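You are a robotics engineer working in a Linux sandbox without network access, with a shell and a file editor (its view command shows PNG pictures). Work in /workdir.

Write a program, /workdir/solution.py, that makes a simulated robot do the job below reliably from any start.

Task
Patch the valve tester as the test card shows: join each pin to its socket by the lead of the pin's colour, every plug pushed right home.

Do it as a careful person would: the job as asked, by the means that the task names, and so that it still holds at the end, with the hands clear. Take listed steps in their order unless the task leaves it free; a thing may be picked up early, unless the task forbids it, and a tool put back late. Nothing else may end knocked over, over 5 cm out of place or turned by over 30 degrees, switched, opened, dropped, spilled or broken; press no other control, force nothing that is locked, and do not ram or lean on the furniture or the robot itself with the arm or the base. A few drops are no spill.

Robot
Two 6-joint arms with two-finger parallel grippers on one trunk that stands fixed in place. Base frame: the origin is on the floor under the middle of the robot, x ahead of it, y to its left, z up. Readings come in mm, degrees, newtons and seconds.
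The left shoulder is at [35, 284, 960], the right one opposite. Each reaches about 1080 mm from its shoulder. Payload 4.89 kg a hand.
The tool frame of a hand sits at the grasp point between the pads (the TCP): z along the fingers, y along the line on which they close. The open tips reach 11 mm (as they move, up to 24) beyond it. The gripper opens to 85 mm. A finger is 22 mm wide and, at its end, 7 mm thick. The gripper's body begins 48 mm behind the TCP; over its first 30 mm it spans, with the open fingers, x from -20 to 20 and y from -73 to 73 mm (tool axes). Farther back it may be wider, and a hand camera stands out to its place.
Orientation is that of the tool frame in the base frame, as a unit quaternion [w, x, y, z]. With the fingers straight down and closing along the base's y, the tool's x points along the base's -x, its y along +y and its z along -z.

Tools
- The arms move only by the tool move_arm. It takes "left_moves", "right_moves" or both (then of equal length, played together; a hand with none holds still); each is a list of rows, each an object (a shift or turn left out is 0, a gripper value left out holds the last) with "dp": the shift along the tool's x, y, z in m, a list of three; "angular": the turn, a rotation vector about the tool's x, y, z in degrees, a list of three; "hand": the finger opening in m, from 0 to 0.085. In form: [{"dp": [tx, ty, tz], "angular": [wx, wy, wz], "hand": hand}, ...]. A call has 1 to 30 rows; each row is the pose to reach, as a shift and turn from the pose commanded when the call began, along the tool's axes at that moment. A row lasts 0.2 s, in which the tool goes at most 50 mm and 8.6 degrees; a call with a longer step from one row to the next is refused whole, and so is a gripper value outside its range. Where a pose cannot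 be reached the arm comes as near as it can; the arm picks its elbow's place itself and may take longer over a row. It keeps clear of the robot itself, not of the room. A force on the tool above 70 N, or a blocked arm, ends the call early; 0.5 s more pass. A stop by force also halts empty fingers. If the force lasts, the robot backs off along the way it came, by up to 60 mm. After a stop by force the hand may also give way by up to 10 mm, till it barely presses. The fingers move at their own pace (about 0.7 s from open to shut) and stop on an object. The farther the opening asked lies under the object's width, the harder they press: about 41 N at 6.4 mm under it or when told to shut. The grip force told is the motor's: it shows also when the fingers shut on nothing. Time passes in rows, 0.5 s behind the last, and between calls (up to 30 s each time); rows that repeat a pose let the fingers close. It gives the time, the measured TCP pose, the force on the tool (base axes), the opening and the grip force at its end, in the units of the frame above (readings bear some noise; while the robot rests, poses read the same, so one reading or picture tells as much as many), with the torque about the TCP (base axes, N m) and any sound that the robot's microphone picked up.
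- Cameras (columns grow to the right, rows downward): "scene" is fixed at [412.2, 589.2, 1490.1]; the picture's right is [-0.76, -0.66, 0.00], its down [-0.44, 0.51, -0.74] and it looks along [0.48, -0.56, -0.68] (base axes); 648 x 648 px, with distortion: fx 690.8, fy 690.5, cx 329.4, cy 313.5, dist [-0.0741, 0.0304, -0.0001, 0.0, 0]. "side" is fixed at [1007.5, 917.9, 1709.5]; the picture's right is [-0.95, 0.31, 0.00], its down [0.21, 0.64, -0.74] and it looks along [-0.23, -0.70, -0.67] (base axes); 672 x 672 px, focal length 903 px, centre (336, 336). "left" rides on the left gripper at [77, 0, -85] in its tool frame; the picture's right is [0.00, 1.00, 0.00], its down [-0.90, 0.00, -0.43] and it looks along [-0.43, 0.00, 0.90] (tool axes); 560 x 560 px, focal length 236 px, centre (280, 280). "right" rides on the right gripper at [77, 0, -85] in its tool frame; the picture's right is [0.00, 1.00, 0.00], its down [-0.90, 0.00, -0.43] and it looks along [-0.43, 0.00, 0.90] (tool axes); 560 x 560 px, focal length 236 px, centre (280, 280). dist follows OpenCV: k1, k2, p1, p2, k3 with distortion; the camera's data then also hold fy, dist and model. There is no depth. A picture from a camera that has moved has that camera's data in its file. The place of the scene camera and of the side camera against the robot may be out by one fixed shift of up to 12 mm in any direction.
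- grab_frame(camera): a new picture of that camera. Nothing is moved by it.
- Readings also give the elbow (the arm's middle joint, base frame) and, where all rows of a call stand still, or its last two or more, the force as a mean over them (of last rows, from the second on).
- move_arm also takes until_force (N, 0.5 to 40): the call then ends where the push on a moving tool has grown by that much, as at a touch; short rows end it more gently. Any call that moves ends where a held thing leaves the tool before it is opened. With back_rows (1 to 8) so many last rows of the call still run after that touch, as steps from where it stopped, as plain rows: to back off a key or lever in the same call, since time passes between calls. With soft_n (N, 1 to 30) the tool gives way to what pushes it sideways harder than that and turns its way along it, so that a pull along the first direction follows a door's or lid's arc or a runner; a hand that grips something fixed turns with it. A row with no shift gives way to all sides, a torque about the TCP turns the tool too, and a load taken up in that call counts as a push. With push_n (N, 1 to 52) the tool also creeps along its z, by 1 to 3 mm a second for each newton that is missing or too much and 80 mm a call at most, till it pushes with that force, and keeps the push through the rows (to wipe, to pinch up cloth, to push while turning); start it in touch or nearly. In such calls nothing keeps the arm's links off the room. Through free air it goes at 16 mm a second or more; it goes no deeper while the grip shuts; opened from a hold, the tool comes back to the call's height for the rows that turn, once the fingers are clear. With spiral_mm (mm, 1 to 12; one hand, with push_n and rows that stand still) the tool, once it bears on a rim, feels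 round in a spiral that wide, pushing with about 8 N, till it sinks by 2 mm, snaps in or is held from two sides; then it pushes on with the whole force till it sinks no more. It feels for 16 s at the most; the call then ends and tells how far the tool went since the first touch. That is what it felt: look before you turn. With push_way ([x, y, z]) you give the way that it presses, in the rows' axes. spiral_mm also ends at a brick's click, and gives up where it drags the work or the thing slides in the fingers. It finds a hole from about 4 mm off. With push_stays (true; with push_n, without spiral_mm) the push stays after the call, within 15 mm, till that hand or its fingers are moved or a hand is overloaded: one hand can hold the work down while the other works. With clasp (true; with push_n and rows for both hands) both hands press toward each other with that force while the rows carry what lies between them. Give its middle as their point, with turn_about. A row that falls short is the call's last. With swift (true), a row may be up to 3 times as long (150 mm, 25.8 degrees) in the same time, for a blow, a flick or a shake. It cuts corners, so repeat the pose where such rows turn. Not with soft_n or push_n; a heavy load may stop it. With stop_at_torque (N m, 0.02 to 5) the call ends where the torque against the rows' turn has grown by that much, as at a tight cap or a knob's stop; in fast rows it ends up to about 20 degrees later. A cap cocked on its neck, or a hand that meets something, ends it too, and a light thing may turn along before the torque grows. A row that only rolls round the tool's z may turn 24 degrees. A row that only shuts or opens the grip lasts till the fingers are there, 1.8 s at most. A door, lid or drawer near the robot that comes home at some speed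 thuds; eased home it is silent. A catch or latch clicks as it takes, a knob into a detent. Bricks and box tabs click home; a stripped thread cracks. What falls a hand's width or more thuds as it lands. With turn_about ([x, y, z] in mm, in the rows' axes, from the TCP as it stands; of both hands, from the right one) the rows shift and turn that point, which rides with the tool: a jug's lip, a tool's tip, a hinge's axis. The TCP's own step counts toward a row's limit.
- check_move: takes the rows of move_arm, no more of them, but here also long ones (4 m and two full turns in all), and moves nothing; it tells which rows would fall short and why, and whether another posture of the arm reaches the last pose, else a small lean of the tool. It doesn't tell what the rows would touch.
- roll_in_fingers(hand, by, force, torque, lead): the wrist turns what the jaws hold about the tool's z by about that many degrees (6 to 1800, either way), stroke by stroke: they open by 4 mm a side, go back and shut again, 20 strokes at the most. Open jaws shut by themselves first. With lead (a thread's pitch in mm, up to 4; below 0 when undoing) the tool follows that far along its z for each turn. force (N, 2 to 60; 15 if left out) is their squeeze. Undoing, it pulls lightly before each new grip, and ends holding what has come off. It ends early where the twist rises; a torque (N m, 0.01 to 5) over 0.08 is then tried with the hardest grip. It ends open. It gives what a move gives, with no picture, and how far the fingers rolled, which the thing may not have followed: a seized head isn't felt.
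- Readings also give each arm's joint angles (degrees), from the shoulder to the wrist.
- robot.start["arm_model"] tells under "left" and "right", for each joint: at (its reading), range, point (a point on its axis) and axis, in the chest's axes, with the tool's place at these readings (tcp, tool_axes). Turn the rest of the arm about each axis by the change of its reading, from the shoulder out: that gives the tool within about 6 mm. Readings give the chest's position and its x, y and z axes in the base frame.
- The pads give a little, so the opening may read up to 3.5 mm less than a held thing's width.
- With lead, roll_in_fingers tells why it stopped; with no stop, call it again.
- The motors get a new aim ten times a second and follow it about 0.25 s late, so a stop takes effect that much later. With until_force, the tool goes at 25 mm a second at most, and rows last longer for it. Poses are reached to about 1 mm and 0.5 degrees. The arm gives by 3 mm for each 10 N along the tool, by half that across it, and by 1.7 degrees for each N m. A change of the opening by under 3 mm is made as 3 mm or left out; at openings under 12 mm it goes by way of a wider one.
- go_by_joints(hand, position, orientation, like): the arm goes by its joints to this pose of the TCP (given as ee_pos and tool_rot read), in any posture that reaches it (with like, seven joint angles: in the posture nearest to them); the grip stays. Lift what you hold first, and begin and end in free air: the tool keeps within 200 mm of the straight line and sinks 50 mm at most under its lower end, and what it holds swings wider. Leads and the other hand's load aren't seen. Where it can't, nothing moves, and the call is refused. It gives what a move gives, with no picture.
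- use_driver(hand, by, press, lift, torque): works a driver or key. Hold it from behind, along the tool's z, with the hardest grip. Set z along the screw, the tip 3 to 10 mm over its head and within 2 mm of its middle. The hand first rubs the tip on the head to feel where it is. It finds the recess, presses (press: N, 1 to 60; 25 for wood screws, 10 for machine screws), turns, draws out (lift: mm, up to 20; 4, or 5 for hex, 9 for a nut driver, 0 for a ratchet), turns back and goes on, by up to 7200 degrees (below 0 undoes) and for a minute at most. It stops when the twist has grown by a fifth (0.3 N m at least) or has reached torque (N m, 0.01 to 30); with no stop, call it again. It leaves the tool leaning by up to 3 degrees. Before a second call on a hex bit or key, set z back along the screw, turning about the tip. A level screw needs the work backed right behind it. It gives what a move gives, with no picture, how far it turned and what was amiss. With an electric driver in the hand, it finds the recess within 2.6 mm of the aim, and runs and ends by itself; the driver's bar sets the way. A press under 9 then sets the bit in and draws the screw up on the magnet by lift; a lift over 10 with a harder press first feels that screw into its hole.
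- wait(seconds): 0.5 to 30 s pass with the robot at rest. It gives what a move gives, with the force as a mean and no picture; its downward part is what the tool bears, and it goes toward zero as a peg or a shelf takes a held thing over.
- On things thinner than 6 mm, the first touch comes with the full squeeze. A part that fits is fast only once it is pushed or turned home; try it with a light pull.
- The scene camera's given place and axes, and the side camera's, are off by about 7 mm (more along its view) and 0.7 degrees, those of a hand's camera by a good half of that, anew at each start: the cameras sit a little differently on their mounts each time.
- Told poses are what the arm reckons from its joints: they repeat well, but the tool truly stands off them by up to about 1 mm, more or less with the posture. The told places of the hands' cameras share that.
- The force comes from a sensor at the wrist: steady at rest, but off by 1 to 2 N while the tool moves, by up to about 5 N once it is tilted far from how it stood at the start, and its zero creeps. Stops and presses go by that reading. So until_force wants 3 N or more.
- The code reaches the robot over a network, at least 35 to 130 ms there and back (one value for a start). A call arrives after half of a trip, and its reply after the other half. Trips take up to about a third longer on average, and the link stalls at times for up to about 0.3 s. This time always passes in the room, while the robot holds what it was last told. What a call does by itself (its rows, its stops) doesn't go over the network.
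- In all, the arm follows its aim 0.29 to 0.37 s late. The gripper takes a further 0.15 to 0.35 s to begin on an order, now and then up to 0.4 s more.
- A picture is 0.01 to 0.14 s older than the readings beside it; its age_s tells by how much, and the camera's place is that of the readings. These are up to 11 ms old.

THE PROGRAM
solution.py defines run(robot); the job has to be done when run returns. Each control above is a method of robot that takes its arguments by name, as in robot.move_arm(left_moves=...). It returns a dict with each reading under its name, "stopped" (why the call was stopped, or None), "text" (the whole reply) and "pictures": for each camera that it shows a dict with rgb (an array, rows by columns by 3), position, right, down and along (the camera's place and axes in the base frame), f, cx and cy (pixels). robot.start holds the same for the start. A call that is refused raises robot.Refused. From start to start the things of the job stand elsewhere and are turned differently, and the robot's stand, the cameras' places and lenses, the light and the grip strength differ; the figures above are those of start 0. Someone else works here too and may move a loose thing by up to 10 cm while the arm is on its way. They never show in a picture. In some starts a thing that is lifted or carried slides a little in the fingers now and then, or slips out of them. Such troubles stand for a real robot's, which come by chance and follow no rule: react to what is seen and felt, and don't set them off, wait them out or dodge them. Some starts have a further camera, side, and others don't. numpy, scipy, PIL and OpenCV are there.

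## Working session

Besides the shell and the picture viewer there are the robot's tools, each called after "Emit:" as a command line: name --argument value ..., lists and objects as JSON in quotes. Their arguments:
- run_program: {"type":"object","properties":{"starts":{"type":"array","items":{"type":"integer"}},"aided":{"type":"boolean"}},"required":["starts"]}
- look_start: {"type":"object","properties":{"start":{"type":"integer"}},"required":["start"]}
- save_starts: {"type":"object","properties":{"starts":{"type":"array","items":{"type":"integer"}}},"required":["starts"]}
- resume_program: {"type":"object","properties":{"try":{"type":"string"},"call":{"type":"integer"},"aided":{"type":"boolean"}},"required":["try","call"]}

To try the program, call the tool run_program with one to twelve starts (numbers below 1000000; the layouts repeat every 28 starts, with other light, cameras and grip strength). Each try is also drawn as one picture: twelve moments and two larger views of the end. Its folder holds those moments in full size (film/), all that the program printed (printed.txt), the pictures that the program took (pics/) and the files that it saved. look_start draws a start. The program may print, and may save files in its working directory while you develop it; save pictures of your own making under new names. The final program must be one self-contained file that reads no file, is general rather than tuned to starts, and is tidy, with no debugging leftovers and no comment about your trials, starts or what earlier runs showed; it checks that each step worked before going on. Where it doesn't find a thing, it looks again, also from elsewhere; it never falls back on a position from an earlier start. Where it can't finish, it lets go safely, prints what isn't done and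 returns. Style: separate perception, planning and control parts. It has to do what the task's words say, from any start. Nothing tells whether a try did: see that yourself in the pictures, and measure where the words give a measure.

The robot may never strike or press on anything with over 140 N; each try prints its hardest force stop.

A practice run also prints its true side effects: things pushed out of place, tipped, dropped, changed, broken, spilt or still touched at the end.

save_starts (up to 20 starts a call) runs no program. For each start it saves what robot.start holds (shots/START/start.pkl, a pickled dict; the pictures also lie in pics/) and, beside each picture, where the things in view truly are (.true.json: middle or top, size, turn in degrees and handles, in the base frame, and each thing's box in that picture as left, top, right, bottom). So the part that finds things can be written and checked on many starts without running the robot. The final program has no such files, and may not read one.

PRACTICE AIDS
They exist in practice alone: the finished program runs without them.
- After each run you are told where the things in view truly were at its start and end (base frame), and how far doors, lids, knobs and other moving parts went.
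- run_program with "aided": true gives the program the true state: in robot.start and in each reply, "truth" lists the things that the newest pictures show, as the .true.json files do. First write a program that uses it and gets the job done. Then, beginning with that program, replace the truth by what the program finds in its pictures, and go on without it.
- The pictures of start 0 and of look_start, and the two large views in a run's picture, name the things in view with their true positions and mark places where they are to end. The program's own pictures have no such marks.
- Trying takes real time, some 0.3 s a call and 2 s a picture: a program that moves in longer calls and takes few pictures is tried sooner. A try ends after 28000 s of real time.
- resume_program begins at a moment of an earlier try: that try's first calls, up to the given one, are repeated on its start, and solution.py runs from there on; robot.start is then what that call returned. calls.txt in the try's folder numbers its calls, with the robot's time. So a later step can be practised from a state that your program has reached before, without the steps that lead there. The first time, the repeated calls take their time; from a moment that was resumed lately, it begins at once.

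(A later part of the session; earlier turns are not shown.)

```bash
cd /workdir && cat src/80_job.py
```

```text
# ========================================================================= the job

class Skill:
    """One part of the job, done with the hands."""

    def __init__(self, hands):
        self.hands, self.arms, self.plan, self.grips = hands, hands.arms, hands.plan, hands.grips


class Surveying(Skill):
    """Finds the tester, puts the cameras right, reads the card and looks over the bench."""

    def find_tester(self):
        self.plan.tester = self.plan.card = None
        for hand, y, spread in (("left", -40, 10), ("right", -160, 40), ("left", 160, 40)):
            for view in self.hands.views_from(hand, [Pose(np.array([740.0, y, 980.0]), FINGERS_DOWN)]):
                tester, score = search_tester(view, 781 + np.arange(-spread, spread + 1, 10))
                if score > 0.5:
                    self.plan.tester, self.plan.wall = tester, tester.origin[1] - 550
                    return view
        raise Setback("the tester is not in sight")

    def measure_tester(self):
        """Fit the tester's place, the cameras' mounts and their colours; give the views of the panel."""
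        views = [self.find_tester()]
        middle = self.plan.tester.origin + self.plan.tester.uphill * 25
        for hand, side in SIDE.items():
            views += self.hands.views_from(hand, [looking(middle, *place) for place in (
                (200, 5, 180, 0), (200, 22, 180, 0), (190, 35, 180 - 40 * side, -45 * side),
                (190, 30, 180 + 30 * side, 40 * side), (170, 50, 180, 0))])
        tester, mounts, counts, miss = calibrate(views, self.plan.tester, self.arms.mounts)
        note("calibrated", tester.origin, tester.yaw, mounts, counts, miss)
        if miss > 1.0 or min(counts.values()) < 30:
            raise Setback("the views of the tester do not agree")
        self.plan.tester, self.arms.mounts = tester, mounts
        for hand in HANDS:
            self.arms.palettes[hand] = Palette([view for view in views if view.hand == hand], tester)
        dump("survey", (tester.origin, tester.yaw, self.arms.mounts, {h: p.__dict__ for h, p in self.arms.palettes.items()}))
        return views

    def read_targets(self, panel):
        """The column of each colour's socket; while in doubt, look at the card and the labels again."""
        tester, views = self.plan.tester, []
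        for ahead, aside, rise, doubt in ((-10, 70, 240, 0.05), (20, 10, 280, 0.04), (-40, 130, 210, 0.01)):
            for hand in HANDS[::-1]:
                views += self.hands.views_from(hand, [
                    Pose(tester.origin + (ahead, aside * SIDE[hand], rise), leaning(70, -EX))])
            card, fit = find_card(views, tester) if views else (None, 0.0)
            note("card", card and card.origin, fit)
            if fit > 0.7:
                self.plan.card = card
                targets = read_card(views, card, panel, tester, doubt)
                if targets:
                    return targets
            for hand in HANDS:
                panel += self.hands.views_from(hand, [looking(tester.socket(1.4, column), 165, 15, 180, 0)
                                                      for column in (1, 4, 7)])
        raise Setback("the test card cannot be read")

    def look_over_bench(self):
        """Find the bench's ends, and give views of the leads on it."""
        tester, views = self.plan.tester, []
        for hand, side in SIDE.items():
            views += self.hands.views_from(hand, [Pose(tester.origin + (ahead, 270 * side, 110), leaning(lean, -EX))
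                                                  for ahead, lean in ((-60, 5), (70, 20))])
        self.plan.front, self.plan.wall = bench_ends(views, tester)
        note("room", self.plan.card.origin, 0, self.plan.front, self.plan.wall)
        return views


class Lifting(Skill):
    """Finds a lying lead and lifts it by one plug."""

    def __init__(self, hands):
        super().__init__(hands)
        self.leads, self.levels, self.overviews, self.trace = {}, dict(USUAL_LEVELS), [], None
        self.misses, self.just_missed = [], False

    def take_stock(self, views):
        """Note the leads that the views show; give the pairs (lower, upper) that lie across each other."""
        finds = lying_leads(views, self.plan.tester)
        self.leads = {colour: [find.plug for find in pair] for colour, pair in finds.items()}
        self.levels.update({colour: np.mean([find.level for find in pair]) for colour, pair in finds.items()})
        self.overviews = views
        note("leads", {c: [(round(f.fit, 2), f.plug.middle, round(f.level, 2)) for f in p] for c, p in finds.items()})
        return {pair for view in views for pair in covered_leads(view, self.leads, self.plan.tester.bench)}

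    def plugs_in_view(self, view, colour, middle, reach):
        finds, twin = lying_plugs(view, colour, self.plan.tester, middle, reach), TWINS.get(colour)
        if twin and twin not in self.plan.patched:
            finds = [find for find in finds
                     if abs(find.level - self.levels[colour]) < abs(find.level - self.levels[twin])]
        return [find.plug for find in finds[:2]]

    def search(self, colour):
        """Look over the bench for a lead that is not where it was."""
        for hand, pose in self.plan.search_poses(self.plan.station() if self.trace is None else self.trace):
            for view in self.hands.views_from(hand, [pose]):
                self.leads[colour] = self.plugs_in_view(view, colour, view.tool.p, 300)
                if self.leads[colour]:
                    self.overviews.append(view)
                    return
        raise Setback("the lead is not in sight")

    def hindrance(self, view, pose, opening):
        """How much speaks against putting the fingers there: what lies under them, and misses near by."""
        nearness = [np.sum(np.divide(gap(pose, miss), (10, 15)) ** 2) for miss in self.misses]
        return (25 * clutter_under(view, pose, opening, self.plan.tester.bench)
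                + 6 * np.sum(np.exp(np.negative(nearness))))

    def aim_at_plug(self, colour):
        """Bring a hand over a plug of a lying lead: (hand, plug, pose, approach, view)."""
        hands, here, plugs = HANDS, None, self.leads.pop(colour)
        self.trace = plugs[0].middle
        view = min(self.overviews[::-1], key=lambda view: np.linalg.norm(view.position - self.trace))
        for attempt in range(4):
            def hindrance(pose):
                moved = np.sum(np.divide(gap(here, pose), (100, 40))) if attempt else 0
                return self.hindrance(view, pose, OPEN_TO_PICK) + moved

            hand, plug, pose, approach = self.plan.pick(hands, plugs, hindrance)
            note("pick", colour, plug, tilt_and_roll(pose.R), clutter_under(view, pose, OPEN_TO_PICK, self.plan.tester.bench))
            if attempt == 3 or attempt and np.all(np.less(gap(here, approach), (50, 15))):
                self.leads[colour] = plugs
                return hand, plug, pose, approach, view
            self.hands.rest(OTHER[hand])
            view = self.hands.view_from(hand, approach, openings={hand: OPEN_TO_AIM})
            hands, here = [hand], view.tool
            plugs = self.plugs_in_view(view, colour, plug.middle, 150) or still_lying(view, colour, plugs)
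            if not plugs:
                raise Setback("the lead is not where it was")

    def hover(self, hand, approach, pose, opening):
        """Bring the fingers from their approach to a little above a pose, and keep the way back."""
        above = shifted(pose, UP * 16)
        self.hands.trail = [{hand: approach}, {hand: shifted(pose, UP * 25)}]
        self.hands.go({hand: above}, pace=25, openings={hand: opening})
        self.hands.settle(hand, above)

    def lower(self, hand, pose):
        """Bring the fingertips down to a pose. False if they land on something thick."""
        self.arms.move({hand: pose}, pace=4, until_force=4)
        return self.arms.pose(hand).p[2] < pose.p[2] + 4.5

    def close_on(self, hand, pose):
        """Grip a lying plug's barrel. The fingers close in above any lead beside it, so as not to pinch that."""
        return (self.lower(hand, shifted(pose, UP * 4.5)) and self.arms.grip(hand, LOOSE) < LOOSE + 2
                and self.lower(hand, pose) and 9.5 < self.arms.grip(hand, SHUT) < 14)

    def make_room(self, hand, plug, view):
        """Part a plug from what crowds it: set the shut fingers between them, open them and sweep aside."""
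        approach, pose, swept = self.plan.parting(hand, plug, crowded_side(view, plug),
                                                  lambda pose: self.hindrance(view, pose, SHUT))
        self.misses.append(pose)
        self.hands.go({hand: approach}, openings={hand: SHUT})
        self.hover(hand, approach, pose, SHUT)
        if self.lower(hand, pose):
            self.arms.grip(hand, OPEN_TO_AIM)
            self.arms.move({hand: shifted(self.arms.pose(hand), swept.p - pose.p)}, pace=5, until_force=5)
        peek(self, hand)
        self.hands.trail[-1] = {hand: shifted(self.arms.pose(hand), UP * 25)}
        self.hands.leave()

    def pick_up(self, colour):
        """Grip one plug of a lying lead and lift it; after a miss in a crowd, only make room for that."""
        if not self.leads.get(colour):
            self.search(colour)
        hand, plug, pose, approach, view = self.aim_at_plug(colour)
        missed, self.just_missed = self.just_missed, False
        if missed and clutter_under(view, pose, OPEN_TO_PICK, self.plan.tester.bench) > 0.08:
            return self.make_room(hand, plug, view)
        self.hover(hand, approach, pose, OPEN_TO_PICK)
        if not self.close_on(hand, pose):
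            peek(self, hand)
            self.misses, self.just_missed = self.misses + [pose], True
            self.arms.grip(hand, max(OPEN_TO_PICK, self.arms.opening(hand) + 4))
            raise Setback("the fingers missed the plug")
        self.hands.note_grip(hand, plug)
        self.hands.badly_held.add(hand)
        self.misses = []
        del self.leads[colour]
        self.hands.leave()


class Passing(Skill):
    """Passes a lead from hand to hand, so that each gets a plug in a grip fit for the panel."""

    def __init__(self, hands):
        super().__init__(hands)
        self.misses = 0

    def present(self, hand):
        """Let the lead in this hand hang at the station."""
        grip = self.grips[hand]
        if np.linalg.norm(hanging_place(self.hands.held(hand)) - self.plan.station()) > 10:
            self.hands.rest(OTHER[hand])
            widths = {each: self.arms.opening(each) for each in HANDS}
            self.hands.creep(*self.plan.lifting(self.arms.poses(), hand, grip, widths))
            self.hands.travel({hand: self.plan.holding(hand, grip)}, hanging=(hand, grip), pace=30)

    def watch_hanging(self, hand, colour):
        """Find the plug that hangs from the other hand, once it has stopped swinging."""
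        middle, wanted = hanging_place(self.hands.held(OTHER[hand])), GOOD_FIT
        pairs = list(self.plan.watching(hand, middle, self.arms.pose(OTHER[hand])))
        for first, second in (2 * pairs)[:3]:
            self.hands.travel({hand: first}, openings={hand: OPEN_TO_TAKE})
            self.arms.wait(4)
            views = [self.arms.look(hand), self.hands.view_from(hand, second)]
            plug, fit = hanging_plug(views, colour, middle, (70, 70, 55))
            note("hanging", plug, fit, "expected", middle, "held", self.hands.held(OTHER[hand]))
            if fit > wanted:
                return plug, views
            middle, wanted = plug.middle if fit > FAINT_FIT else middle, FAINT_FIT
        raise Setback("no plug hangs from the hand")

    def take_hanging(self, hand, colour):
        """Take the plug that hangs from the other hand; after a miss, from another side."""
        self.present(OTHER[hand])
        holder = self.arms.pose(OTHER[hand])
        veer, slant = ((0, 0), (20, 5), (-20, 5))[self.misses % 3]
        grip = slanted_grip(BEST_GRIP.slant + slant)
        self.misses += 1
        plug, views = self.watch_hanging(hand, colour)
        self.hands.go({hand: backed(self.plan.taking(hand, plug, grip, holder, veer), 50)}, pace=25)
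        plug, fit = fit_plug(views + [self.arms.look(hand)], colour, plug, (2, 2, 2), (4, 4))
        note("refit", plug, fit)
        if fit < FAINT_FIT:
            raise Setback("the hanging plug does not keep still")
        pose = self.plan.taking(hand, plug, grip, holder, veer)
        self.hands.go({hand: pose}, pace=15)
        self.hands.settle(hand, pose)
        width = self.arms.grip(hand, SHUT)
        self.hands.note_grip(hand, plug)
        grip, fit = held_plug([self.arms.look(hand)], self.grips[hand])
        note("TAKEN", width, grip.in_base(self.arms.pose(hand)), grip.slant, grip.tip - self.grips[hand].tip, fit)
        if not (10.5 < width < 13.5 and is_fit_to_plug(grip)):
            self.release(hand)
            raise Setback("the hanging plug was not caught well")
        self.grips[hand], self.misses = grip, 0

    def let_hang(self, hand):
        """Lower this hand's plug under the other hand and let it go."""
        self.hands.swing(self.plan.letting_hang(hand, self.grips))
        self.release(hand)

    def release(self, hand):
        """Open the fingers and draw them back from a hanging plug."""
        self.grips.pop(hand)
        self.arms.grip(hand, OPEN_TO_TAKE)
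        self.hands.go({hand: backed(self.arms.pose(hand), 60)}, pace=20)


class Plugging(Skill):
    """Brings held plugs to their sockets and pushes them home."""

    def __init__(self, hands):
        super().__init__(hands)
        self.seated = {colour: [] for colour in PIN_ROW}

    def check_tester(self, hand, mark):
        """Look whether the tester still stands where it did; if not, find it anew and start over."""
        view, before = self.arms.look(hand), self.plan.tester
        tester, count = follow_tester(view, before, mark, 4.0)
        note("tester", tester.origin - before.origin, tester.yaw - before.yaw, count)
        if count < 3:
            found, _ = search_tester(view, [before.origin[2]])
            if found:
                found, count = follow_tester(view, found, mark, 5.0)
                tester = found if count >= 4 else tester
            note("searched", found and found.origin - before.origin, count)
        if np.linalg.norm(tester.socket(*mark) - before.socket(*mark)) > 4:
            self.plan.tester = Tester([*tester.origin[:2], before.origin[2]], tester.yaw)
            raise Setback("the tester has moved")

    def reject_grip(self, hand, reason):
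        self.hands.badly_held.add(hand)
        raise Setback(reason)

    def depth(self, hand, tester):
        """How deep the held pin is in the panel."""
        return -float(tester.height(self.hands.held(hand).tip))

    def sink(self, hand, tester, depth, force):
        """Lower the held pin until it is this deep in the panel or meets this force; tell its depth."""
        self.arms.feel(hand, -tester.normal * (depth - self.depth(hand, tester)), force)
        if self.arms.is_blocked() or not self.arms.holds(hand):
            raise Setback("the arm is blocked, or the plug has left the fingers")
        return self.depth(hand, tester)

    def feel_panel(self, hand, mark, azimuth):
        """Stand the held pin on the panel beside its socket, to see just where both of them are."""
        hover = self.arms.look(hand)
        tester, count = follow_tester(hover, self.plan.tester, mark, 4.0)
        note("hover", tester.origin - self.plan.tester.origin, count)
        pose = plugging(tester, self.grips[hand], mark, azimuth, 10)
        self.hands.creep({hand: shifted(pose, pose.R[:, 1] * 5.5)})
        if self.sink(hand, tester, 12, 6) < -5:
            self.sink(hand, tester, 12, 12)
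        touch = self.arms.look(hand)
        tester, count = follow_tester(touch, tester, mark, 3.0)
        note("before", self.depth(hand, tester), self.grips[hand].tip, self.grips[hand].slant)
        self.grips[hand], fit = held_plug([hover, touch], self.grips[hand], tester)
        note("touch", tester.origin - self.plan.tester.origin, count, self.grips[hand].tip, self.grips[hand].slant, fit)
        touch.name and dump(touch.name[:4] + "_touch", (tester.origin, tester.yaw, tuple(self.grips[hand]), mark))
        if not is_fit_to_plug(self.grips[hand]):
            self.reject_grip(hand, "the plug has shifted in the fingers")
        if self.plan.plugging_margin(hand, self.grips[hand], mark, azimuth) < LEAST_MARGIN:
            raise Setback("the arm cannot push the plug home from this side")
        return tester

    def find_hole(self, hand, tester, mark, azimuth):
        """Dab with the held pin on its socket's middle and round it, until it goes in."""
        aim = plugging(tester, self.grips[hand], mark, azimuth, 2.5)
        ways = np.array([unit(across(aim.R[:, 0], tester.normal)), aim.R[:, 1]])
        for offset in DABS:
            lifted = shifted(self.arms.pose(hand), tester.normal * (2.5 + self.depth(hand, tester)))
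            self.hands.go({hand: lifted}, {hand: shifted(aim, offset @ ways)}, pace=6)
            depths = [0.0, self.sink(hand, tester, 9, 7)]
            while depths[-2] + 0.5 < depths[-1] < 4:
                depths.append(self.sink(hand, tester, 9, 9))
            note("DAB", offset, depths[1:], ways @ (self.hands.held(hand).tip - tester.socket(*mark)))
            if depths[-1] >= 4:
                return
        self.reject_grip(hand, "the pin does not find its hole")

    def regrip(self, hand, tester, mark):
        """Loosen the fingers, so that the hole sets its plug straight, and grip it again."""
        plug = Plug(tester.socket(*mark) - tester.normal * self.depth(hand, tester), -tester.normal)
        self.arms.grip(hand, LOOSE)
        self.arms.grip(hand, SHUT)
        self.hands.note_grip(hand, plug)

    def push_home(self, hand, tester, mark):
        """Push a plug whose pin is in its hole, harder and harder, until it snaps home."""
        for force in (24, 32, 40):
            depth = self.sink(hand, tester, PIN_END + 22, force)
            note("PUSH", force, depth, self.arms.heard("snap"))
            if self.arms.heard("snap"):
                return
            if depth > 5.5:
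                self.regrip(hand, tester, mark)
        if depth > 11:
            self.arms.press(hand, self.grips[hand].axis, 52)
        if not self.arms.heard("snap"):
            self.reject_grip(hand, "the plug does not go home")

    def draw_back(self, hand):
        """Open the fingers and draw them out of the wiring."""
        self.grips.pop(hand, None)
        self.hands.trail = []
        self.arms.grip(hand, OPEN_AT_PANEL)
        back = {hand: backed(self.arms.pose(hand), 140)}
        self.arms.move(back, until_force=Hands.RESISTANCE)
        if self.arms.reading["stopped"]:
            self.shed(hand, [*self.plan.sheddings(hand, self.arms.pose(hand)), [back]])

    def shed(self, hand, ways):
        """Try way after way, with a growing pull, to get rid of a lead that hangs on the fingers."""
        for force, way in product((7, 14, 22), ways):
            note("SHED"); peek(self, hand)
            self.arms.move(*way, until_force=force)
            if not self.arms.reading["stopped"]:
                return
        raise Caught("a lead hangs on the %s hand's fingers" % hand)

    def plug_in(self, hand, colour, mark, azimuth):
        """Push the held plug home from a little above its socket, and let it go."""
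        above = self.arms.pose(hand)
        try:
            tester = self.feel_panel(hand, mark, azimuth)
            self.find_hole(hand, tester, mark, azimuth)
            self.push_home(hand, tester, mark)
        except Setback:
            peek(self, hand)
            pose, normal = self.arms.pose(hand), self.plan.tester.normal
            self.arms.move({hand: shifted(pose, normal * ((above.p - pose.p) @ normal))}, pace=5)
            raise
        peek(self, hand)
        self.seated[colour].append(mark)
        self.draw_back(hand)

    def plug_first(self, colour, marks):
        """Bring both plugs to the panel and plug one into the upper row."""
        hand, (cost, azimuth), (other_cost, *_) = way = self.plan.sharing(self.grips, marks)
        note("ways", way)
        if max(cost, other_cost) >= NO_WAY:
            self.reject_grip(hand if cost >= NO_WAY else OTHER[hand], "the plug cannot reach its socket as held")
        high, *stages = self.plan.entering(hand, self.grips[hand], marks[0], azimuth)
        self.hands.swing(high)
        self.check_tester(OTHER[hand], marks[0])
        self.hands.enter(stages)
        self.plug_in(hand, colour, marks[0], azimuth)

    def plug_second(self, colour, pin):
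        """Plug the end that is still held into its pin, or into one on the way there."""
        (hand, grip), = self.grips.items()
        self.hands.rest(OTHER[hand])
        cost, azimuth, mark = self.plan.pin_way(hand, grip, pin)
        note("way", cost, azimuth, mark)
        if cost >= NO_WAY:
            self.reject_grip(hand, "the plug cannot reach its pin as held")
        before, *stages = self.plan.entering(hand, grip, mark, azimuth)
        self.hands.creep(before)
        self.check_tester(hand, mark)
        self.hands.enter(stages)
        self.plug_in(hand, colour, mark, azimuth)

    def reach_seated(self, hand, mark, azimuth):
        """Bring the open fingers round a plug that stands in the panel; give the tester as seen there."""
        home = plugging(self.plan.tester, BEST_GRIP, mark, azimuth, -PIN_END)
        outward = self.plan.tester.uphill * (25 if mark[0] else -25)
        self.hands.travel({hand: shifted(backed(home, 140), outward)}, openings={hand: OPEN_AT_PANEL})
        self.check_tester(hand, mark)
        self.hands.enter([{hand: shifted(backed(home, 50), outward)}, {hand: backed(home, 50)}])
        tester, _ = follow_tester(self.arms.look(hand), self.plan.tester, mark, 4.0)
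        self.hands.enter([{hand: plugging(tester, BEST_GRIP, mark, azimuth, -PIN_END)}])
        return tester

    def pull_out(self, colour, pin):
        """Take a lead's last plug out again: to move it on to its pin, or as its free end is lost."""
        mark, onward = self.seated[colour][-1], [pin] * (len(self.seated[colour]) == 2)
        costs = {hand: sum(self.plan.plugging_way(hand, BEST_GRIP, each)[0] for each in [mark] + onward)
                 for hand in HANDS if hand not in self.grips}
        hand = min(costs, key=costs.get)
        if costs[hand] >= NO_WAY:
            raise Setback("the seated plug cannot be reached")
        _, azimuth = self.plan.plugging_way(hand, BEST_GRIP, mark)
        *ways_out, low = self.plan.entering(hand, BEST_GRIP, mark, azimuth)
        if self.grips:
            self.hands.creep({OTHER[hand]: low[OTHER[hand]]})
        else:
            self.hands.rest(OTHER[hand])
        tester = self.reach_seated(hand, mark, azimuth)
        gripped = 10.5 < self.arms.grip(hand, SHUT) < 13.5
        if gripped:
            self.hands.note_grip(hand, Plug(tester.socket(*mark) - tester.normal * PIN_END, -tester.normal))
            self.arms.feel(hand, tester.normal * (PIN_END + LOW), 25)
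            self.arms.pops -= self.arms.heard("pop")
        if not gripped or self.depth(hand, tester) > 0:
            self.draw_back(hand)
            raise Setback("the plug does not come out")
        peek(self, hand)
        self.seated[colour].remove(mark)
        self.hands.trail = [{each: stage[each] for each in self.grips} for stage in ways_out]
        self.hands.leave()

    def put_down(self):
        """Lower whatever the hands hold until it nearly lies, let go and draw back."""
        if self.grips:
            self.arms.move(self.plan.lowering(self.arms.poses(), self.grips), until_force=4)
        for hand in list(self.grips):
            self.draw_back(hand)

    def inspect(self):
        """Look whether the seated plugs still cover their holes, and forget those that do not.

        A plug pops when it comes out, so after a pop less plain a sight will do.
        """
        tester, views, pops = self.plan.tester, [], self.arms.pops
        middle = tester.origin + tester.uphill * 25 + tester.normal * 30
        for hand, side in SIDE.items():
            views += self.hands.views_from(hand, [looking(middle, 270, 20, 180, 0),
                                                  looking(middle, 270, 35, 180 - 35 * side, -30 * side)])
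        holes = sorted((hole_brightness(views, colour, tester, mark), colour, mark)
                       for colour, marks in self.seated.items() for mark in marks)
        note("holes", pops, holes)
        for level, colour, mark in holes[:max(pops, 1)]:
            if level < (0.4 if pops else 0.2):
                print("%s lead: a plug has come out" % colour)
                self.seated[colour].remove(mark)
        self.arms.pops = 0


class Job:
    """Surveys the bench, patches lead after lead, and checks the panel at the end."""

    SURVEYS, ROUNDS, SETBACKS_A_LEAD, SETBACKS_IN_ALL = 3, 3, 10, 50

    def __init__(self, robot):
        self.arms, self.plan = Arms(robot), Planner(robot.start)
        self.hands = Hands(self.arms, self.plan)
        self.surveying, self.lifting = Surveying(self.hands), Lifting(self.hands)
        self.passing, self.plugging = Passing(self.hands), Plugging(self.hands)
        self.grips, self.seated = self.hands.grips, self.plugging.seated
        self.marks, self.setbacks = {}, 0

    def survey(self):
        """Find out where everything is and what the card asks; give the order of the leads."""
        for _ in range(self.SURVEYS):
            try:
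                targets = self.surveying.read_targets(self.surveying.measure_tester())
                waits = self.lifting.take_stock(self.surveying.look_over_bench())
                break
            except Setback as setback:
                note("SETBACK survey", setback)
                print("survey: %s" % setback)
        else:
            raise Setback("the bench could not be surveyed")
        self.marks = {colour: ((1, targets[colour]), (0, column)) for column, colour in enumerate(PIN_ROW)}
        for colour in PIN_ROW[0], PIN_ROW[-1]:
            waits |= self.plan.waiting_for(colour, self.marks[colour])
        note("order", patching_order(targets, waits), waits)
        return patching_order(targets, waits)

    def step(self, colour):
        """Do the next thing for a lead, by what the hands hold and what is plugged in."""
        badly_held = [hand for hand in self.grips if hand in self.hands.badly_held]
        if self.seated[colour] and self.grips and not badly_held:
            self.plugging.plug_second(colour, self.marks[colour][1])
        elif self.seated[colour]:
            self.plugging.pull_out(colour, self.marks[colour][1])
        elif not self.grips:
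            self.lifting.pick_up(colour)
        elif len(self.grips) == 1:
            self.passing.take_hanging(OTHER[next(iter(self.grips))], colour)
        elif badly_held:
            self.passing.let_hang(badly_held[0])
        else:
            self.plugging.plug_first(colour, self.marks[colour])

    def recover(self):
        """Take stock of what the hands still hold, and bring them back into free air."""
        self.arms.wait(1)
        for hand in [hand for hand in self.grips if not self.arms.holds(hand)]:
            self.lifting.trace = self.hands.held(hand).middle
            del self.grips[hand]
        self.hands.leave()

    def patch(self, colour):
        """Patch one lead, going on from wherever a setback leaves it; after too many, put it down."""
        self.plan.patched.pop(colour, None)
        limit = min(self.setbacks + self.SETBACKS_A_LEAD, self.SETBACKS_IN_ALL)
        while self.undone([colour]):
            if self.setbacks >= limit:
                return self.plugging.put_down()
            try:
                self.step(colour)
            except Setback as setback:
                note("SETBACK", colour, setback)
                print("%s lead: %s" % (colour, setback))
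                peek(self, "left", "right", "scene")
                self.setbacks += 1
                self.recover()
        self.plan.patched[colour] = self.marks[colour]

    def undone(self, colours):
        return [colour for colour in colours if tuple(self.seated[colour]) != self.marks.get(colour)]

    def work(self):
        order = self.survey()
        for _ in range(self.ROUNDS):
            for colour in self.undone(order):
                self.patch(colour)
            self.plugging.inspect()
            if not self.undone(order):
                return

    def withdraw(self):
        """Let go of whatever is still held, and take both hands away."""
        self.plugging.put_down()
        for hand in HANDS:
            self.hands.rest(hand)


def run(robot):
    job = Job(robot)
    for part in (job.work, job.withdraw):
        try:
            part()
        except Setback as setback:
            print("Stopped: %s." % setback)
        except Caught as caught:
            print("Stopped, since a harder pull would drag the tester: %s." % caught)
            break
    undone = job.undone(PIN_ROW)
    print("Not patched: %s." % ", ".join(undone) if undone else "All nine leads are patched.")
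```

```bash
cd /workdir && cat src/70_control.py src/75_hands.py src/35_room.py
```

```text
# ========================================================================= control

class Arms:
    """Moves both arms to poses in the base frame, and takes the hands' pictures."""

    ROWS_A_CALL, ROW_MM, ROW_DEGREES = 30, 45.0, 8.0

    def __init__(self, robot):
        self.robot, self.reading = robot, robot.start
        self.mounts = {hand: np.zeros(6) for hand in HANDS}
        self.palettes = {hand: None for hand in HANDS}
        self.pops = 0

    def pose(self, hand):
        w, x, y, z = self.reading[hand + "_tool_rot"]
        return Pose(np.array(self.reading[hand + "_ee_pos"], float),
                    Rotation.from_quat([x, y, z, w]).as_matrix())

    def poses(self):
        return {hand: self.pose(hand) for hand in HANDS}

    def opening(self, hand):
        return float(self.reading[hand + "_opening"])

    def holds(self, hand):
        """Whether fingers that were shut on a plug's barrel still have it."""
        return self.opening(hand) > 8

    def force(self, hand):
        return np.array(self.reading[hand + "_ft_force"], float)

    def is_blocked(self):
        return "blocked" in (self.reading["stopped"] or "")

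    def heard(self, sound):
        return any(line.startswith("heard") and sound in line
                   for line in self.reading["text"].splitlines())

    def look(self, hand):
        picture = self.robot.grab_frame(camera=hand)["pictures"][hand]
        return View(hand, picture, self.pose(hand), self.opening(hand),
                    self.mounts[hand], self.palettes[hand])

    def wait(self, seconds):
        self.reading = self.robot.wait(seconds=seconds)

    def send(self, paths, openings=None, **options):
        """One call, with a pose for each row. True if nothing stopped it."""
        rows = {}
        for hand, path in paths.items():
            start = self.pose(hand)
            grip = {"hand": openings[hand] / 1000} if hand in (openings or {}) else {}
            rows[hand + "_moves"] = [
                {"dp": np.round(start.R.T @ (pose.p - start.p) / 1000, 6).tolist(),
                 "angular": np.round(rotation_vector(start.R.T @ pose.R), 3).tolist(), **grip}
                for pose in path]
        try:
            self.reading = self.robot.move_arm(**rows, **options)
        except self.robot.Refused as refusal:
            raise Setback("a move was refused (%s)" % refusal)
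        self.pops += self.heard("pop")
        return not self.reading["stopped"]

    def legs(self, stages, pace):
        """The way through the stages, cut into legs of poses that ease in and out."""
        now = {hand: self.pose(hand) for hand in HANDS if any(hand in stage for stage in stages)}
        for stage in stages:
            goals = {**now, **stage}
            probes = [blend(now[hand], goals[hand], np.linspace(0, 1, 9)) for hand in now]
            distance, angle = 8 * np.max([gap(a, b) for way in probes for a, b in zip(way, way[1:])], 0)
            rows = max(distance / pace, angle / self.ROW_DEGREES, 0.1)
            parts = int(np.ceil(max(rows / 26, angle / 140)))
            ramp = min(3, int(rows / parts / 2 + 0.75))
            steps = np.arange(1, int(np.ceil(rows / parts)) + ramp + 1)
            speeds = np.minimum(np.minimum(steps, steps[::-1]), ramp + 1)
            for part in range(parts):
                shares = (part + np.cumsum(speeds) / speeds.sum()) / parts
                yield {hand: blend(now[hand], goals[hand], shares) for hand in now}
            now = goals

    def move(self, *stages, pace=ROW_MM, openings=None, **options):
        """Go through stages, each a pose for one or both hands. True if the hands got there."""
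        legs = list(self.legs(stages, pace))
        while legs:
            paths = legs.pop(0)
            while legs and all(len(path) + len(legs[0][hand]) <= self.ROWS_A_CALL
                               and max(gap(path[0], pose)[1] for pose in legs[0][hand]) < 150
                               for hand, path in paths.items()):
                paths = {hand: paths[hand] + leg for hand, leg in legs.pop(0).items()}
            if not self.send(paths, openings, **options):
                return False
            misses = [gap(self.pose(hand), path[-1]) for hand, path in paths.items()]
            if np.any(np.max(misses, axis=0) > (10, 3)):
                return False
        return True

    def grip(self, hand, opening):
        """Drive the fingers to an opening and tell the one that they reach."""
        self.send({hand: [self.pose(hand)]}, {hand: opening})
        return self.opening(hand)

    def feel(self, hand, shift, force):
        """Go slowly by a shift, until the push on the hand has grown by this force."""
        pose, rows = self.pose(hand), min(self.ROWS_A_CALL, int(np.linalg.norm(shift) / 1.6) + 1)
        self.send({hand: [shifted(pose, shift * (row + 1) / rows) for row in range(rows)]},
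                  until_force=force)

    def press(self, hand, way, force):
        """Push along a way in the tool's axes until the hand sinks no more."""
        self.send({hand: [self.pose(hand)] * 3}, push_n=force, push_way=way.tolist(), spiral_mm=1)



class Hands:
    """Moves the hands along planned ways, and keeps track of the plugs that they hold."""

    RESISTANCE = 7.0

    def __init__(self, arms, plan):
        self.arms, self.plan = arms, plan
        self.grips, self.badly_held, self.trail = {}, set(), []

    def go(self, *stages, **options):
        if not self.arms.move(*stages, **options):
            raise Setback("a move ended early (%s)" % (self.arms.reading["stopped"] or "it fell short"))
        if not all(self.arms.holds(hand) for hand in self.grips):
            raise Setback("a plug left the fingers")

    def travel(self, goals, openings=None, hanging=None, pace=Arms.ROW_MM):
        """Bring hands to their goals through free air."""
        widths = {hand: max(self.arms.opening(hand), (openings or {}).get(hand, 0)) for hand in HANDS}
        stages = self.plan.route(self.arms.poses(), goals, widths, hanging)
        self.go(*stages, openings=openings, pace=pace)

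    def swing(self, goals):
        """Bring both hands, with one lead between them, to their goals."""
        self.go(*self.plan.swing(self.arms.poses(), self.grips, goals), pace=30)

    def creep(self, *stages):
        """Go where leads may be in the way, and stop at any resistance."""
        self.go(*stages, until_force=self.RESISTANCE)

    def enter(self, stages):
        """Creep through stages, and keep the way back."""
        for stage in stages:
            self.trail.append({hand: self.arms.pose(hand) for hand in stage})
            self.creep(stage)

    def leave(self):
        """Go back the way that was entered."""
        while self.trail:
            self.arms.move(self.trail.pop(), until_force=2 * self.RESISTANCE)

    def settle(self, hand, pose):
        """Take out what a move has left between a hand and its pose."""
        for _ in range(2):
            distance, angle = gap(self.arms.pose(hand), pose)
            if distance > 0.8 or angle > 0.6:
                self.go({hand: pose}, pace=15)

    def rest(self, hand):
        if gap(self.arms.pose(hand), resting(hand))[0] > 10:
            self.travel({hand: resting(hand)})

    def view_from(self, hand, pose, **options):
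        self.travel({hand: pose}, **options)
        return self.arms.look(hand)

    def views_from(self, hand, poses):
        """Views from those of the poses that the hand can take, with the other hand at rest."""
        self.rest(OTHER[hand])
        return [self.view_from(hand, pose) for pose in poses if self.plan.is_free(hand, pose)]

    def note_grip(self, hand, plug):
        """Remember how a plug sits in the fingers, which have centred it."""
        held = plug.in_tool(self.arms.pose(hand))
        self.grips[hand] = Plug(held.tip * (1, 0, 1), unit(held.axis * (1, 0, 1)))
        self.badly_held.discard(hand)
        note("grip", hand, self.grips[hand])

    def held(self, hand):
        """Where the plug in this hand is."""
        return self.grips[hand].in_base(self.arms.pose(hand))


# --- the card and the bench

def card_points(places, flat):
    """For each place (x, y, z, yaw) of the card, where the points (across, up) on it lie."""
    yaw, lean = np.radians(places[:, 3:]), np.radians(CARD_LEAN)
    row = np.hstack([np.sin(yaw), -np.cos(yaw), 0 * yaw])[:, None]
    rise = np.cross(UP, row) * np.sin(lean) + UP * np.cos(lean)
    return places[:, None, :3] + row * flat[:, :1] + rise * flat[:, 1:]


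def find_card(views, tester):
    """The place of the test card, from its colour bars and its edges, and how well the bars fit."""
    shares, half, ones = np.linspace(0.06, 0.94, 12), CARD_WIDTH / 2, np.ones(12)
    along_bar = np.concatenate([np.linspace(CARD_BAR[0] + 4, CARD_BAR[1] - 4, 8),
                                np.add(CARD_BAR, (-5, 5))])
    bar_weights = np.array([1 / 8] * 8 + [-1 / 4] * 2)
    edges = np.vstack([np.column_stack(edge) for edge in (
        (half * (2 * shares - 1), 0 * ones, 0 * ones, ones),
        (half * (2 * shares - 1), CARD_HEIGHT * ones, 0 * ones, -ones),
        (-half * ones, CARD_HEIGHT * shares, ones, 0 * ones),
        (half * ones, CARD_HEIGHT * shares, -ones, 0 * ones))])

    def by_bars(places):
        return np.mean([view.sample(card_points(places, np.column_stack(
            [along_bar, np.full(10, CARD_ROWS[PIN_ROW.index(colour)] + off)])), view.match(colour))
            for view in views for colour in ("red", "green", "blue", "purple")
            for off in (-5, 5)], axis=0) @ bar_weights

    def by_edges(places):
        def blueness(view, margin):
            return np.log(view.sample(card_points(places, edges[:, :2] + margin * edges[:, 2:]))[..., 2] + 10)

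        return np.mean([np.clip(blueness(view, margin) - blueness(view, -margin), -0.5, 0.5)
                        for view in views for margin in (1.5, 3, 6)], axis=(0, 2))

    x, y = tester.origin[:2]
    places = np.array(list(product(np.arange(x + 150, x + 400, 5), np.arange(y - 250, y + 250, 8),
                                   [tester.bench + CARD_STAND], range(-24, 25, 8))))
    best = places[by_bars(places).argmax()]
    for spread in ((6, 6, 3, 4), (2, 2, 1.5, 1)):
        best, _ = climb(lambda places: by_bars(places) + by_edges(places), best, spread, 6, 300)
    return Card(best[:3], best[3]), float(by_bars(best[None])[0])


def inked(views, corner, right, up, width, height):
    """The print on a flat field (0 to 1), from the view that shows all of it best; None if none does."""
    x, y = np.meshgrid(np.linspace(0, width, 140), np.linspace(height, 0, int(140 * height / width)))
    grid = corner + x[..., None] * right + y[..., None] * up
    views = [view for view in views if view.sample(grid, view.clear()).min() > 0.99]
    if not views:
        return None
    view = max(views, key=lambda view: cv2.contourArea(
        view.project(grid[[0, 0, -1, -1], [0, -1, -1, 0]]).astype(np.float32)))
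    grey = view.sample(grid).mean(axis=2)
    ink = 1 - grey / (cv2.blur(cv2.dilate(grey, np.ones((25, 25))), (25, 25)) + 1)
    ink -= np.percentile(ink, 30)
    ink = np.clip(ink / np.percentile(ink, 98), 0, 1)
    blots = cv2.connectedComponents((ink > 0.45).astype(np.uint8))[1]
    return np.where(np.isin(blots, blots[[0, -1]]) & (blots > 0), 0.2, ink).astype(np.float32)


def trimmed(ink):
    """A print without the blank round it."""
    rows, columns = np.nonzero(ink > 0.45 * ink.max() - 1e-6)
    return ink[max(rows.min() - 2, 0):rows.max() + 3, max(columns.min() - 2, 0):columns.max() + 3]


def parted(ink, low, high):
    """A print cut in two at its blankest row of pixels between these shares of its height."""
    ink = trimmed(ink)
    filling = cv2.GaussianBlur(ink.mean(axis=1), (1, 0), 0, sigmaY=1.5).ravel()
    first = int(low * len(ink))
    cut = first + filling[first:int(high * len(ink)) + 1].argmin()
    return [trimmed(ink[:cut]), trimmed(ink[cut:])] if filling[cut] < 0.4 * filling.mean() else [ink]


def word_likeness(a, b):
    """How alike two printed words are (up to 1), whatever their size."""
    width = 20 * a.shape[1] / a.shape[0]
    field = np.pad(cv2.resize(a, (int(width) + 1, 20)), ((5, 5), (12, 12)))
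    sizes = product(np.rint(width + np.linspace(-1, 1, 7) * (2 + width / 16)).clip(2), (18, 20, 22))
    field, *trials = (cv2.GaussianBlur(word, (0, 0), 1.2) for word in
                      [field] + [np.pad(cv2.resize(b, (int(x), y)), 1) for x, y in sizes])
    return max(cv2.matchTemplate(field, trial, cv2.TM_CCOEFF_NORMED).max() for trial in trials
               if trial.shape[1] <= field.shape[1])


def likeness(line, label):
    """How much a line of the card reads like a socket's label, which has a line for each word."""
    words = parted(label, 0.35, 0.65)
    read = [part.T for part in parted(line.T, 0.7, 0.9)] if len(words) == 2 else [trimmed(line)]
    return np.mean([word_likeness(*pair) for pair in zip(read, words)]) if len(read) == len(words) else 0.0


def read_card(card_views, card, panel_views, tester, doubt):
    """The column of each colour's socket, by the card's words and the panel's labels.

    None unless all lines fit their labels, and better by doubt than with any two swapped.
    """
    lines = [inked(card_views, card.origin + card.row * CARD_TEXT[0] + card.rise * (height - 15),
                   card.row, card.rise, np.ptp(CARD_TEXT), 30) for height in CARD_ROWS]
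    corner = tester.uphill * LABEL_TEXT[0] - tester.row * PITCH / 2
    labels = [inked(panel_views, tester.socket(1, column) + corner, tester.row, tester.uphill,
                    PITCH, np.ptp(LABEL_TEXT)) for column in range(9)]
    if any(ink is None for ink in lines + labels):
        return None
    table = np.array([[likeness(line, label) for label in labels] for line in lines])
    columns = linear_sum_assignment(-table)[1]
    fits = np.diag(table[:, columns])
    swap_losses = fits + fits[:, None] - table[:, columns] - table[:, columns].T + np.eye(9)
    note("read", columns, fits * 100, swap_losses.min(axis=0) * 100)
    return dict(zip(PIN_ROW, columns.tolist())) if fits.min() > 0.6 and swap_losses.min() > doubt else None


def bench_ends(views, tester):
    """Where the bare bench ends at its front and at its right, as x and y."""
    step = 4.0
    xs, ys = np.arange(400, 1100, step), np.arange(-1000, 600, step)
    grid = level_grid(xs, ys, tester.bench)
    bare = np.max([view.sample(grid, view.clear() - view.solid())
                   for view in views], axis=0) > 0.5
    return (float(xs[np.argmax(bare.sum(axis=1) * step > 200)]),
            float(ys[np.argmax(bare.sum(axis=0) * step > 100)]))


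def covered_leads(view, leads, height):
    """Pairs (lower, upper) of those leads (colour: plugs) that lie across each other."""
    offsets = np.arange(-320, 321.0)
    grid = level_grid(view.tool.p[0] + offsets, view.tool.p[1] + offsets, height + 3)

    def parts(mask, plugs):
        labels = cv2.connectedComponents(mask.astype(np.uint8))[1]
        cells = [np.round(plug.middle - grid[0, 0])[:2].clip(0, 640).astype(int) for plug in plugs]
        return labels, [labels[i, j] for i, j in cells]

    shown = {colour: view.sample(grid, view.match(colour)) > 0.4 for colour in leads}
    bodies, broken = {}, []
    for colour, plugs in leads.items():
        labels, own = parts(shown[colour], plugs)
        body = np.isin(labels, [label for label in own if label])
        bodies[colour] = cv2.dilate(body.astype(np.uint8), np.ones((5, 5))) > 0
        if len(set(own)) == 2 and all(own):
            broken.append(colour)
    return {(colour, other) for colour in broken for other in leads if other != colour
            and len(set(parts(shown[colour] | bodies[other], leads[colour])[1])) == 1}
```

```bash
cd /workdir && ls runs/019_start88 | head -50; grep -h "calibrated" runs/01[5-9]_start*/log.txt | cut -c1-260
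```

```text
calls.txt
film
film.png
log.txt
pics
printed.txt
s001_left_find_tester.pkl
s002_left_measure_tester.pkl
s003_left_measure_tester.pkl
s004_left_measure_tester.pkl
s005_left_measure_tester.pkl
s006_left_measure_tester.pkl
s007_right_measure_tester.pkl
s008_right_measure_tester.pkl
s009_right_measure_tester.pkl
s010_right_measure_tester.pkl
s011_right_measure_tester.pkl
s012_left_find_tester.pkl
s013_left_measure_tester.pkl
s014_left_measure_tester.pkl
s015_left_measure_tester.pkl
s016_left_measure_tester.pkl
s017_left_measure_tester.pkl
s018_right_measure_tester.pkl
s019_right_measure_tester.pkl
s020_right_measure_tester.pkl
s021_right_measure_tester.pkl
s022_right_measure_tester.pkl
s023_left_find_tester.pkl
s024_left_measure_tester.pkl
s025_left_measure_tester.pkl
s026_left_measure_tester.pkl
s027_left_measure_tester.pkl
s028_left_measure_tester.pkl
s029_right_measure_tester.pkl
s030_right_measure_tester.pkl
s031_right_measure_tester.pkl
s032_right_measure_tester.pkl
s033_right_measure_tester.pkl
solution.py
calibrated [806.7 -56.7 782.5] -0.67 {left: [ 1.1 -4.1  1.6  0.5  0.6  0.3], right: [ 0.2 -3.5 -4.1  0.   0.6 -0.2]} [15, 15, 16, 15, 15, 15, 15, 15, 15, 15] 0.48
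calibrated [834.5 -14.1 782.2] -7.32 {left: [-2.5  1.1  2.3  0.4 -0.1  0.2], right: [-2.2  2.8  3.  -0.1  0.3  0.3]} [15, 17, 17, 17, 16, 17, 15, 15, 15, 15, 16] 0.52
calibrated [828.1 -69.6 782.8] -6.32 {left: [ 4.3 -2.2  5.4 -0.   0.6 -0.2], right: [ 1.5 -1.7  0.7  0.2  0.2  0.2]} [14, 15, 15, 15, 15, 15, 15, 15, 15, 15] 0.53
calibrated [ 798.6 -131.7  782.6] 9.26 {left: [ 2.1  1.5  4.8 -0.3 -0.6  0.2], right: [ 4.8  2.8 -9.1  0.8  0.1 -0.2]} [14, 15, 15, 15, 15, 15, 15, 15, 16, 16] 0.52
calibrated [804.5 -11.2 782.6] -1.27 {left: [1.2 2.6 2.1 0.1 0.  0.3], right: [-0.8  2.1  2.2  0.1  0.2  0. ]} [15, 15, 15, 17, 15, 16, 15, 15, 15, 16, 15] 0.46
calibrated [ 775.6 -177.9  783. ] -2.08 {left: [-1.5  3.3  2.2 -0.2 -0.2  0.3], right: [-0.1  4.3 -0.3 -0.1  0.5  0.1]} [14, 14, 15, 15, 15, 17, 17, 16, 17, 17] 0.46
calibrated [791.2 -72.6 782.1] 0.37 {left: [ 3.4  0.3 -8.1  0.  -0.2  0. ], right: [ 2.4  3.  -1.5  0.4  0.3  0.5]} [15, 15, 14, 15, 14, 15, 15, 15, 15, 16, 16] 0.56
calibrated [ 743.8 -113.2  782.4] 2.67 {left: [ 0.1  1.8 -4.2  0.4 -0.6 -0.1], right: [ 0.7 -3.   0.1  0.1 -0.2  0.4]} [16, 15, 17, 17, 14, 16, 15, 15, 15, 16, 15] 0.53
calibrated [810.7 -17.  782.3] 0.62 {left: [ 3.4 -1.   4.9  0.1  0.1 -0.1], right: [-0.   4.8 -2.   0.4 -0.1  0.1]} {left: 84, right: 72} 0.48
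calibrated [789.6 -32.2 782.4] 10.13 {left: [ 0.6 -3.7  0.1  0.6 -0.1 -0.2], right: [ 0.7  0.1 -6.  -0.3  0.3  0.2]} {left: 97, right: 75} 0.53
calibrated [ 782.5 -123.8  782.8] -3.67 {left: [ 1.3  0.9  0.8  0.1 -0.1  0.2], right: [-0.3 -1.5 -6.1  0.4  0.4  0. ]} {left: 76, right: 75} 0.48
calibrated [741.3 -25.8 782.3] 4.99 {left: [ 1.8 -0.1 -6.8 -0.  -0.1  0.1], right: [ 3.1  1.8  7.   0.1 -0.1 -0.1]} {left: 100, right: 83} 0.48
calibrated [766.6 -58.1 782.5] 0.46 {left: [ 0.2  4.9  5.7  0.3  0.3 -0.3], right: [-3.1  4.1  0.4  0.2  0.1  0. ]} {left: 89, right: 77} 0.45
calibrated [ 745.2 -125.8  782.5] 6.63 {left: [  1.   -4.1 -12.8   0.4  -0.3  -0.1], right: [-2.4 -2.2 -8.4 -0.2  0.1  0.5]} {left: 97, right: 84} 0.51
calibrated [ 767.4 -131.1  782.5] 7.22 {left: [-1.   4.  -1.2  0.3  0.2  0.3], right: [ 0.5 -0.9 -6.9 -0.  -0.6  0.2]} {left: 79, right: 77} 0.45
calibrated [ 735.2 -116.4  782. ] -2.66 {left: [-2.   2.4  5.2 -0.1 -0.3  0.3], right: [ 2.6 -1.5  0.1  0.3 -0.4  0.1]} {left: 99, right: 75} 0.48
calibrated [747.3  -8.9 782.7] -7.15 {left: [-0.6 -2.4  8.9  0.3  0.3  0.2], right: [-0.8  3.   6.1  0.  -0.   0.1]} {left: 89, right: 77} 0.46
calibrated [807.4 -35.5 782.4] 2.42 {left: [-0.2  3.8 -2.5  0.3  0.4  0. ], right: [ 2.2  1.4  4.2  0.4 -0.  -0.3]} {left: 97, right: 80} 0.47
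calibrated [744.3 -32.  782.3] 3.96 {left: [-1.7 -0.7  3.3  0.4 -0.   0.1], right: [ 1.6 -5.6  2.7  0.6 -0.1  0.4]} {left: 89, right: 75} 0.46
calibrated [ 836.6 -183.4  782.4] 7.58 {left: [-2.3 -1.4  2.5  0.1  0.2 -0. ], right: [-1.8 -1.8  0.7  0.4 -0.2 -0.1]} {left: 45, right: 72} 0.50
calibrated [ 837.4 -183.6  782.4] 7.69 {left: [-0.7 -0.3  4.9  0.3 -0.4  0.3], right: [ 0.1 -1.7 -0.9  0.1  0.1 -0.1]} {left: 45, right: 84} 0.47
calibrated [791.4 -16.4 781.2] -6.51 {left: [-0.8 -0.3  1.9  0.2  0.1 -0.7], right: [ 1.7 -2.6  5.   0.2 -0.4 -0.3]} {left: 93, right: 80} 0.57
calibrated [ 798.1 -132.9  781.5] 9.36 {left: [-2.  -3.8  0.8 -0.1  0.5  0. ], right: [-3.1 -0.8 -6.8  0.1  0.2 -0.1]} {left: 76, right: 76} 0.51
calibrated [ 763.8 -136.3  782.8] 0.81 {left: [-2.   1.9  2.2  0.1  0.  -0.2], right: [ 1.6 -0.4  0.9 -0.2 -0.5  0.1]} {left: 77, right: 84} 0.49
calibrated [ 776.1 -177.7  782.6] -2.06 {left: [ 0.2  5.7 -2.8  0.1 -0.  -0. ], right: [-3.3  4.9  5.8  0.2  0.4 -0. ]} {left: 76, right: 76} 0.48
calibrated [ 832.4 -114.9  783.2] 2.12 {left: [-2.2  2.3 -4.1  0.  -0.4  0.2], right: [ 2.9  1.3  3.5 -0.1  0.5  0.6]} {left: 74, right: 84} 0.47
calibrated [775.  -76.2 782.1] 2.19 {left: [ 2.6 -1.2 -0.6  0.4  0.  -0.4], right: [-4.   3.3 -4.8  0.2  0.2 -0.3]} {left: 99, right: 80} 0.53
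calibrated [ 760.4 -184.3  782.5] 0.50 {left: [ 0.2  5.8 -2.9 -0.1  0.1  0.1], right: [-2.3  4.7 -0.1  0.2  0.3  0. ]} {left: 76, right: 84} 0.45
calibrated [833.9 -14.3 781.5] -7.22 {left: [-2.2  1.3  5.  -0.1 -0.2 -0.2], right: [-0.   0.2  3.1  0.2  0.5 -0.1]} {left: 89, right: 72} 0.51
calibrated [826.8 -68.2 782.2] -6.36 {left: [ 2.   2.3 -2.3 -0.2 -0.1 -0.2], right: [-0.5  2.2 -1.5  0.4  0.3  0.1]} {left: 80, right: 83} 0.43
calibrated [ 772.9 -161.8  782.1] -7.56 {left: [-0.3 -2.   1.2  0.1 -0.4  0.2], right: [-5.7 -0.5 -0.3  0.6 -0.3  0.1]} {left: 83, right: 80} 0.45
calibrated [ 837.7 -183.3  783.6] 7.61 {left: [ 3.2 -0.5 -4.5  0.  -0.4 -0.2], right: [ 0.8 -4.  -4.2 -0.  -0.  -0.4]} {left: 46, right: 75} 0.49
calibrated [741.3 -25.7 782.3] 5.00 {left: [ 2.   0.1 -6.9  0.  -0.1  0. ], right: [ 3.2  1.5  7.   0.  -0.1 -0.1]} {left: 100, right: 82} 0.47
calibrated [ 735.1 -116.5  781.9] -2.62 {left: [-2.   2.4  5.2 -0.1 -0.3  0.3], right: [ 2.3 -1.7  0.1  0.3 -0.3  0.1]} {left: 99, right: 76} 0.50
calibrated [ 798.1 -133.   781.4] 9.39 {left: [-2.1 -3.7  0.9 -0.1  0.5  0. ], right: [-3.2 -0.8 -6.8  0.   0.2 -0.1]} {left: 77, right: 75} 0.53
calibrated [ 776.  -177.8  782.9] -2.11 {left: [ 0.1  5.9 -2.9  0.1 -0.1  0. ], right: [-3.3  5.2  5.6  0.2  0.3  0. ]} {left: 75, right: 76} 0.47
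calibrated [833.9 -14.4 781.4] -7.25 {left: [-2.3  1.3  5.1 -0.  -0.2 -0.2], right: [ 0.3  0.3  3.1  0.2  0.4 -0.1]} {left: 89, right: 73} 0.52
calibrated [827.8 -68.8 782.4] -6.48 {left: [ 1.4 -2.4 -3.6 -0.   0.  -0.3], right: [ 1.4 -0.9  5.3 -0.2  0.2  0.1]} {left: 78, right: 72} 0.50
calibrated [ 772.8 -163.2  782.6] -7.56 {left: [ 4.7  0.7 -8.5 -0.1 -0.2 -0.3], right: [ 1.4  0.8 -1.8 -0.3 -0.1  0.3]} {left: 75, right: 75} 0.51
calibrated [807.3 -34.9 782.4] 2.40 {left: [ 2.1 -0.9 -2.  -0.1  0.3  0.4], right: [ 2.1  5.3 -4.2  0.2  0.2  0. ]} {left: 90, right: 73} 0.46
calibrated [821.6  -8.  782.8] -2.92 {left: [-4.9 -1.7  8.6  0.2  0.2 -0.2], right: [-2.7 -4.3 -3.9  0.  -0.  -0. ]} {left: 97, right: 81} 0.44
calibrated [744.6 -31.7 782.5] 4.10 {left: [-0.9 -2.4  5.   0.1  0.2 -0.3], right: [-0.4  2.9 -2.   0.7 -0.  -0.1]} {left: 86, right: 72} 0.46
calibrated [792.2 -17.5 782.7] -6.40 {left: [ 2.3  1.4 -8.6  0.1 -0.1 -0. ], right: [0. 0. 0. 0. 0. 0.]} {left: 90, right: 0} 0.42
calibrated [792.2 -17.6 782.5] -6.35 {left: [ 1.9  1.1 -8.4  0.2 -0.1 -0.1], right: [0. 0. 0. 0. 0. 0.]} {left: 91, right: 0} 0.42
calibrated [792.6 -17.9 782.4] -6.47 {left: [ 2.1  0.8 -8.2  0.  -0.2 -0. ], right: [ 0.9 -0.5 16.8  0.4  0.6 -0.1]} {left: 90, right: 77} 0.51
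calibrated [ 763.9 -135.2  782.6] 0.79 {left: [ 4.8  2.9  2.7  0.6  0.1 -0.1], right: [-0.2  2.8  3.5  0.3 -0.5 -0.3]} {left: 73, right: 83} 0.51
calibrated [804.5 -11.9 782.7] -1.14 {left: [-0.7 -0.8 -7.6 -0.3 -0.1 -0.2], right: [0. 0. 0. 0. 0. 0.]} {left: 88, right: 0} 0.40
calibrated [804.5 -11.5 782.5] -1.21 {left: [-0.1 -1.  -7.5 -0.3 -0.1 -0.2], right: [0. 0. 0. 0. 0. 0.]} {left: 88, right: 0} 0.40
calibrated [804.5 -12.  782.5] -1.07 {left: [-0.9 -0.9 -7.5 -0.3 -0.1 -0.2], right: [0. 0. 0. 0. 0. 0.]} {left: 87, right: 0} 0.43
calibrated [791.1 -71.6 782.1] 0.40 {left: [ 0.3 -2.2 11.  -0.   0.   0. ], right: [ 6.9  0.2  6.2 -0.3  0.2 -0.1]} {left: 87, right: 72} 0.51
calibrated [775.2 -75.9 782.3] 2.10 {left: [-0.4 -1.7 -0.7  0.4  0.   0.1], right: [ 2.2  3.3  4.9  0.7 -0.4 -0.1]} {left: 94, right: 84} 0.50
calibrated [ 760.1 -182.8  782.5] 0.40 {left: [-0.9 -0.4  1.8  0.   0.2  0.8], right: [ 2.4  2.  -0.   0.4  0.2  0.2]} {left: 77, right: 84} 0.52
calibrated [767.7 -71.6 781.9] -0.43 {left: [-1.1 -1.8  1.   0.5 -0.3  0.1], right: [-1.4  3.6  0.1  0.2 -0.1  0.2]} {left: 98, right: 84} 0.52
```

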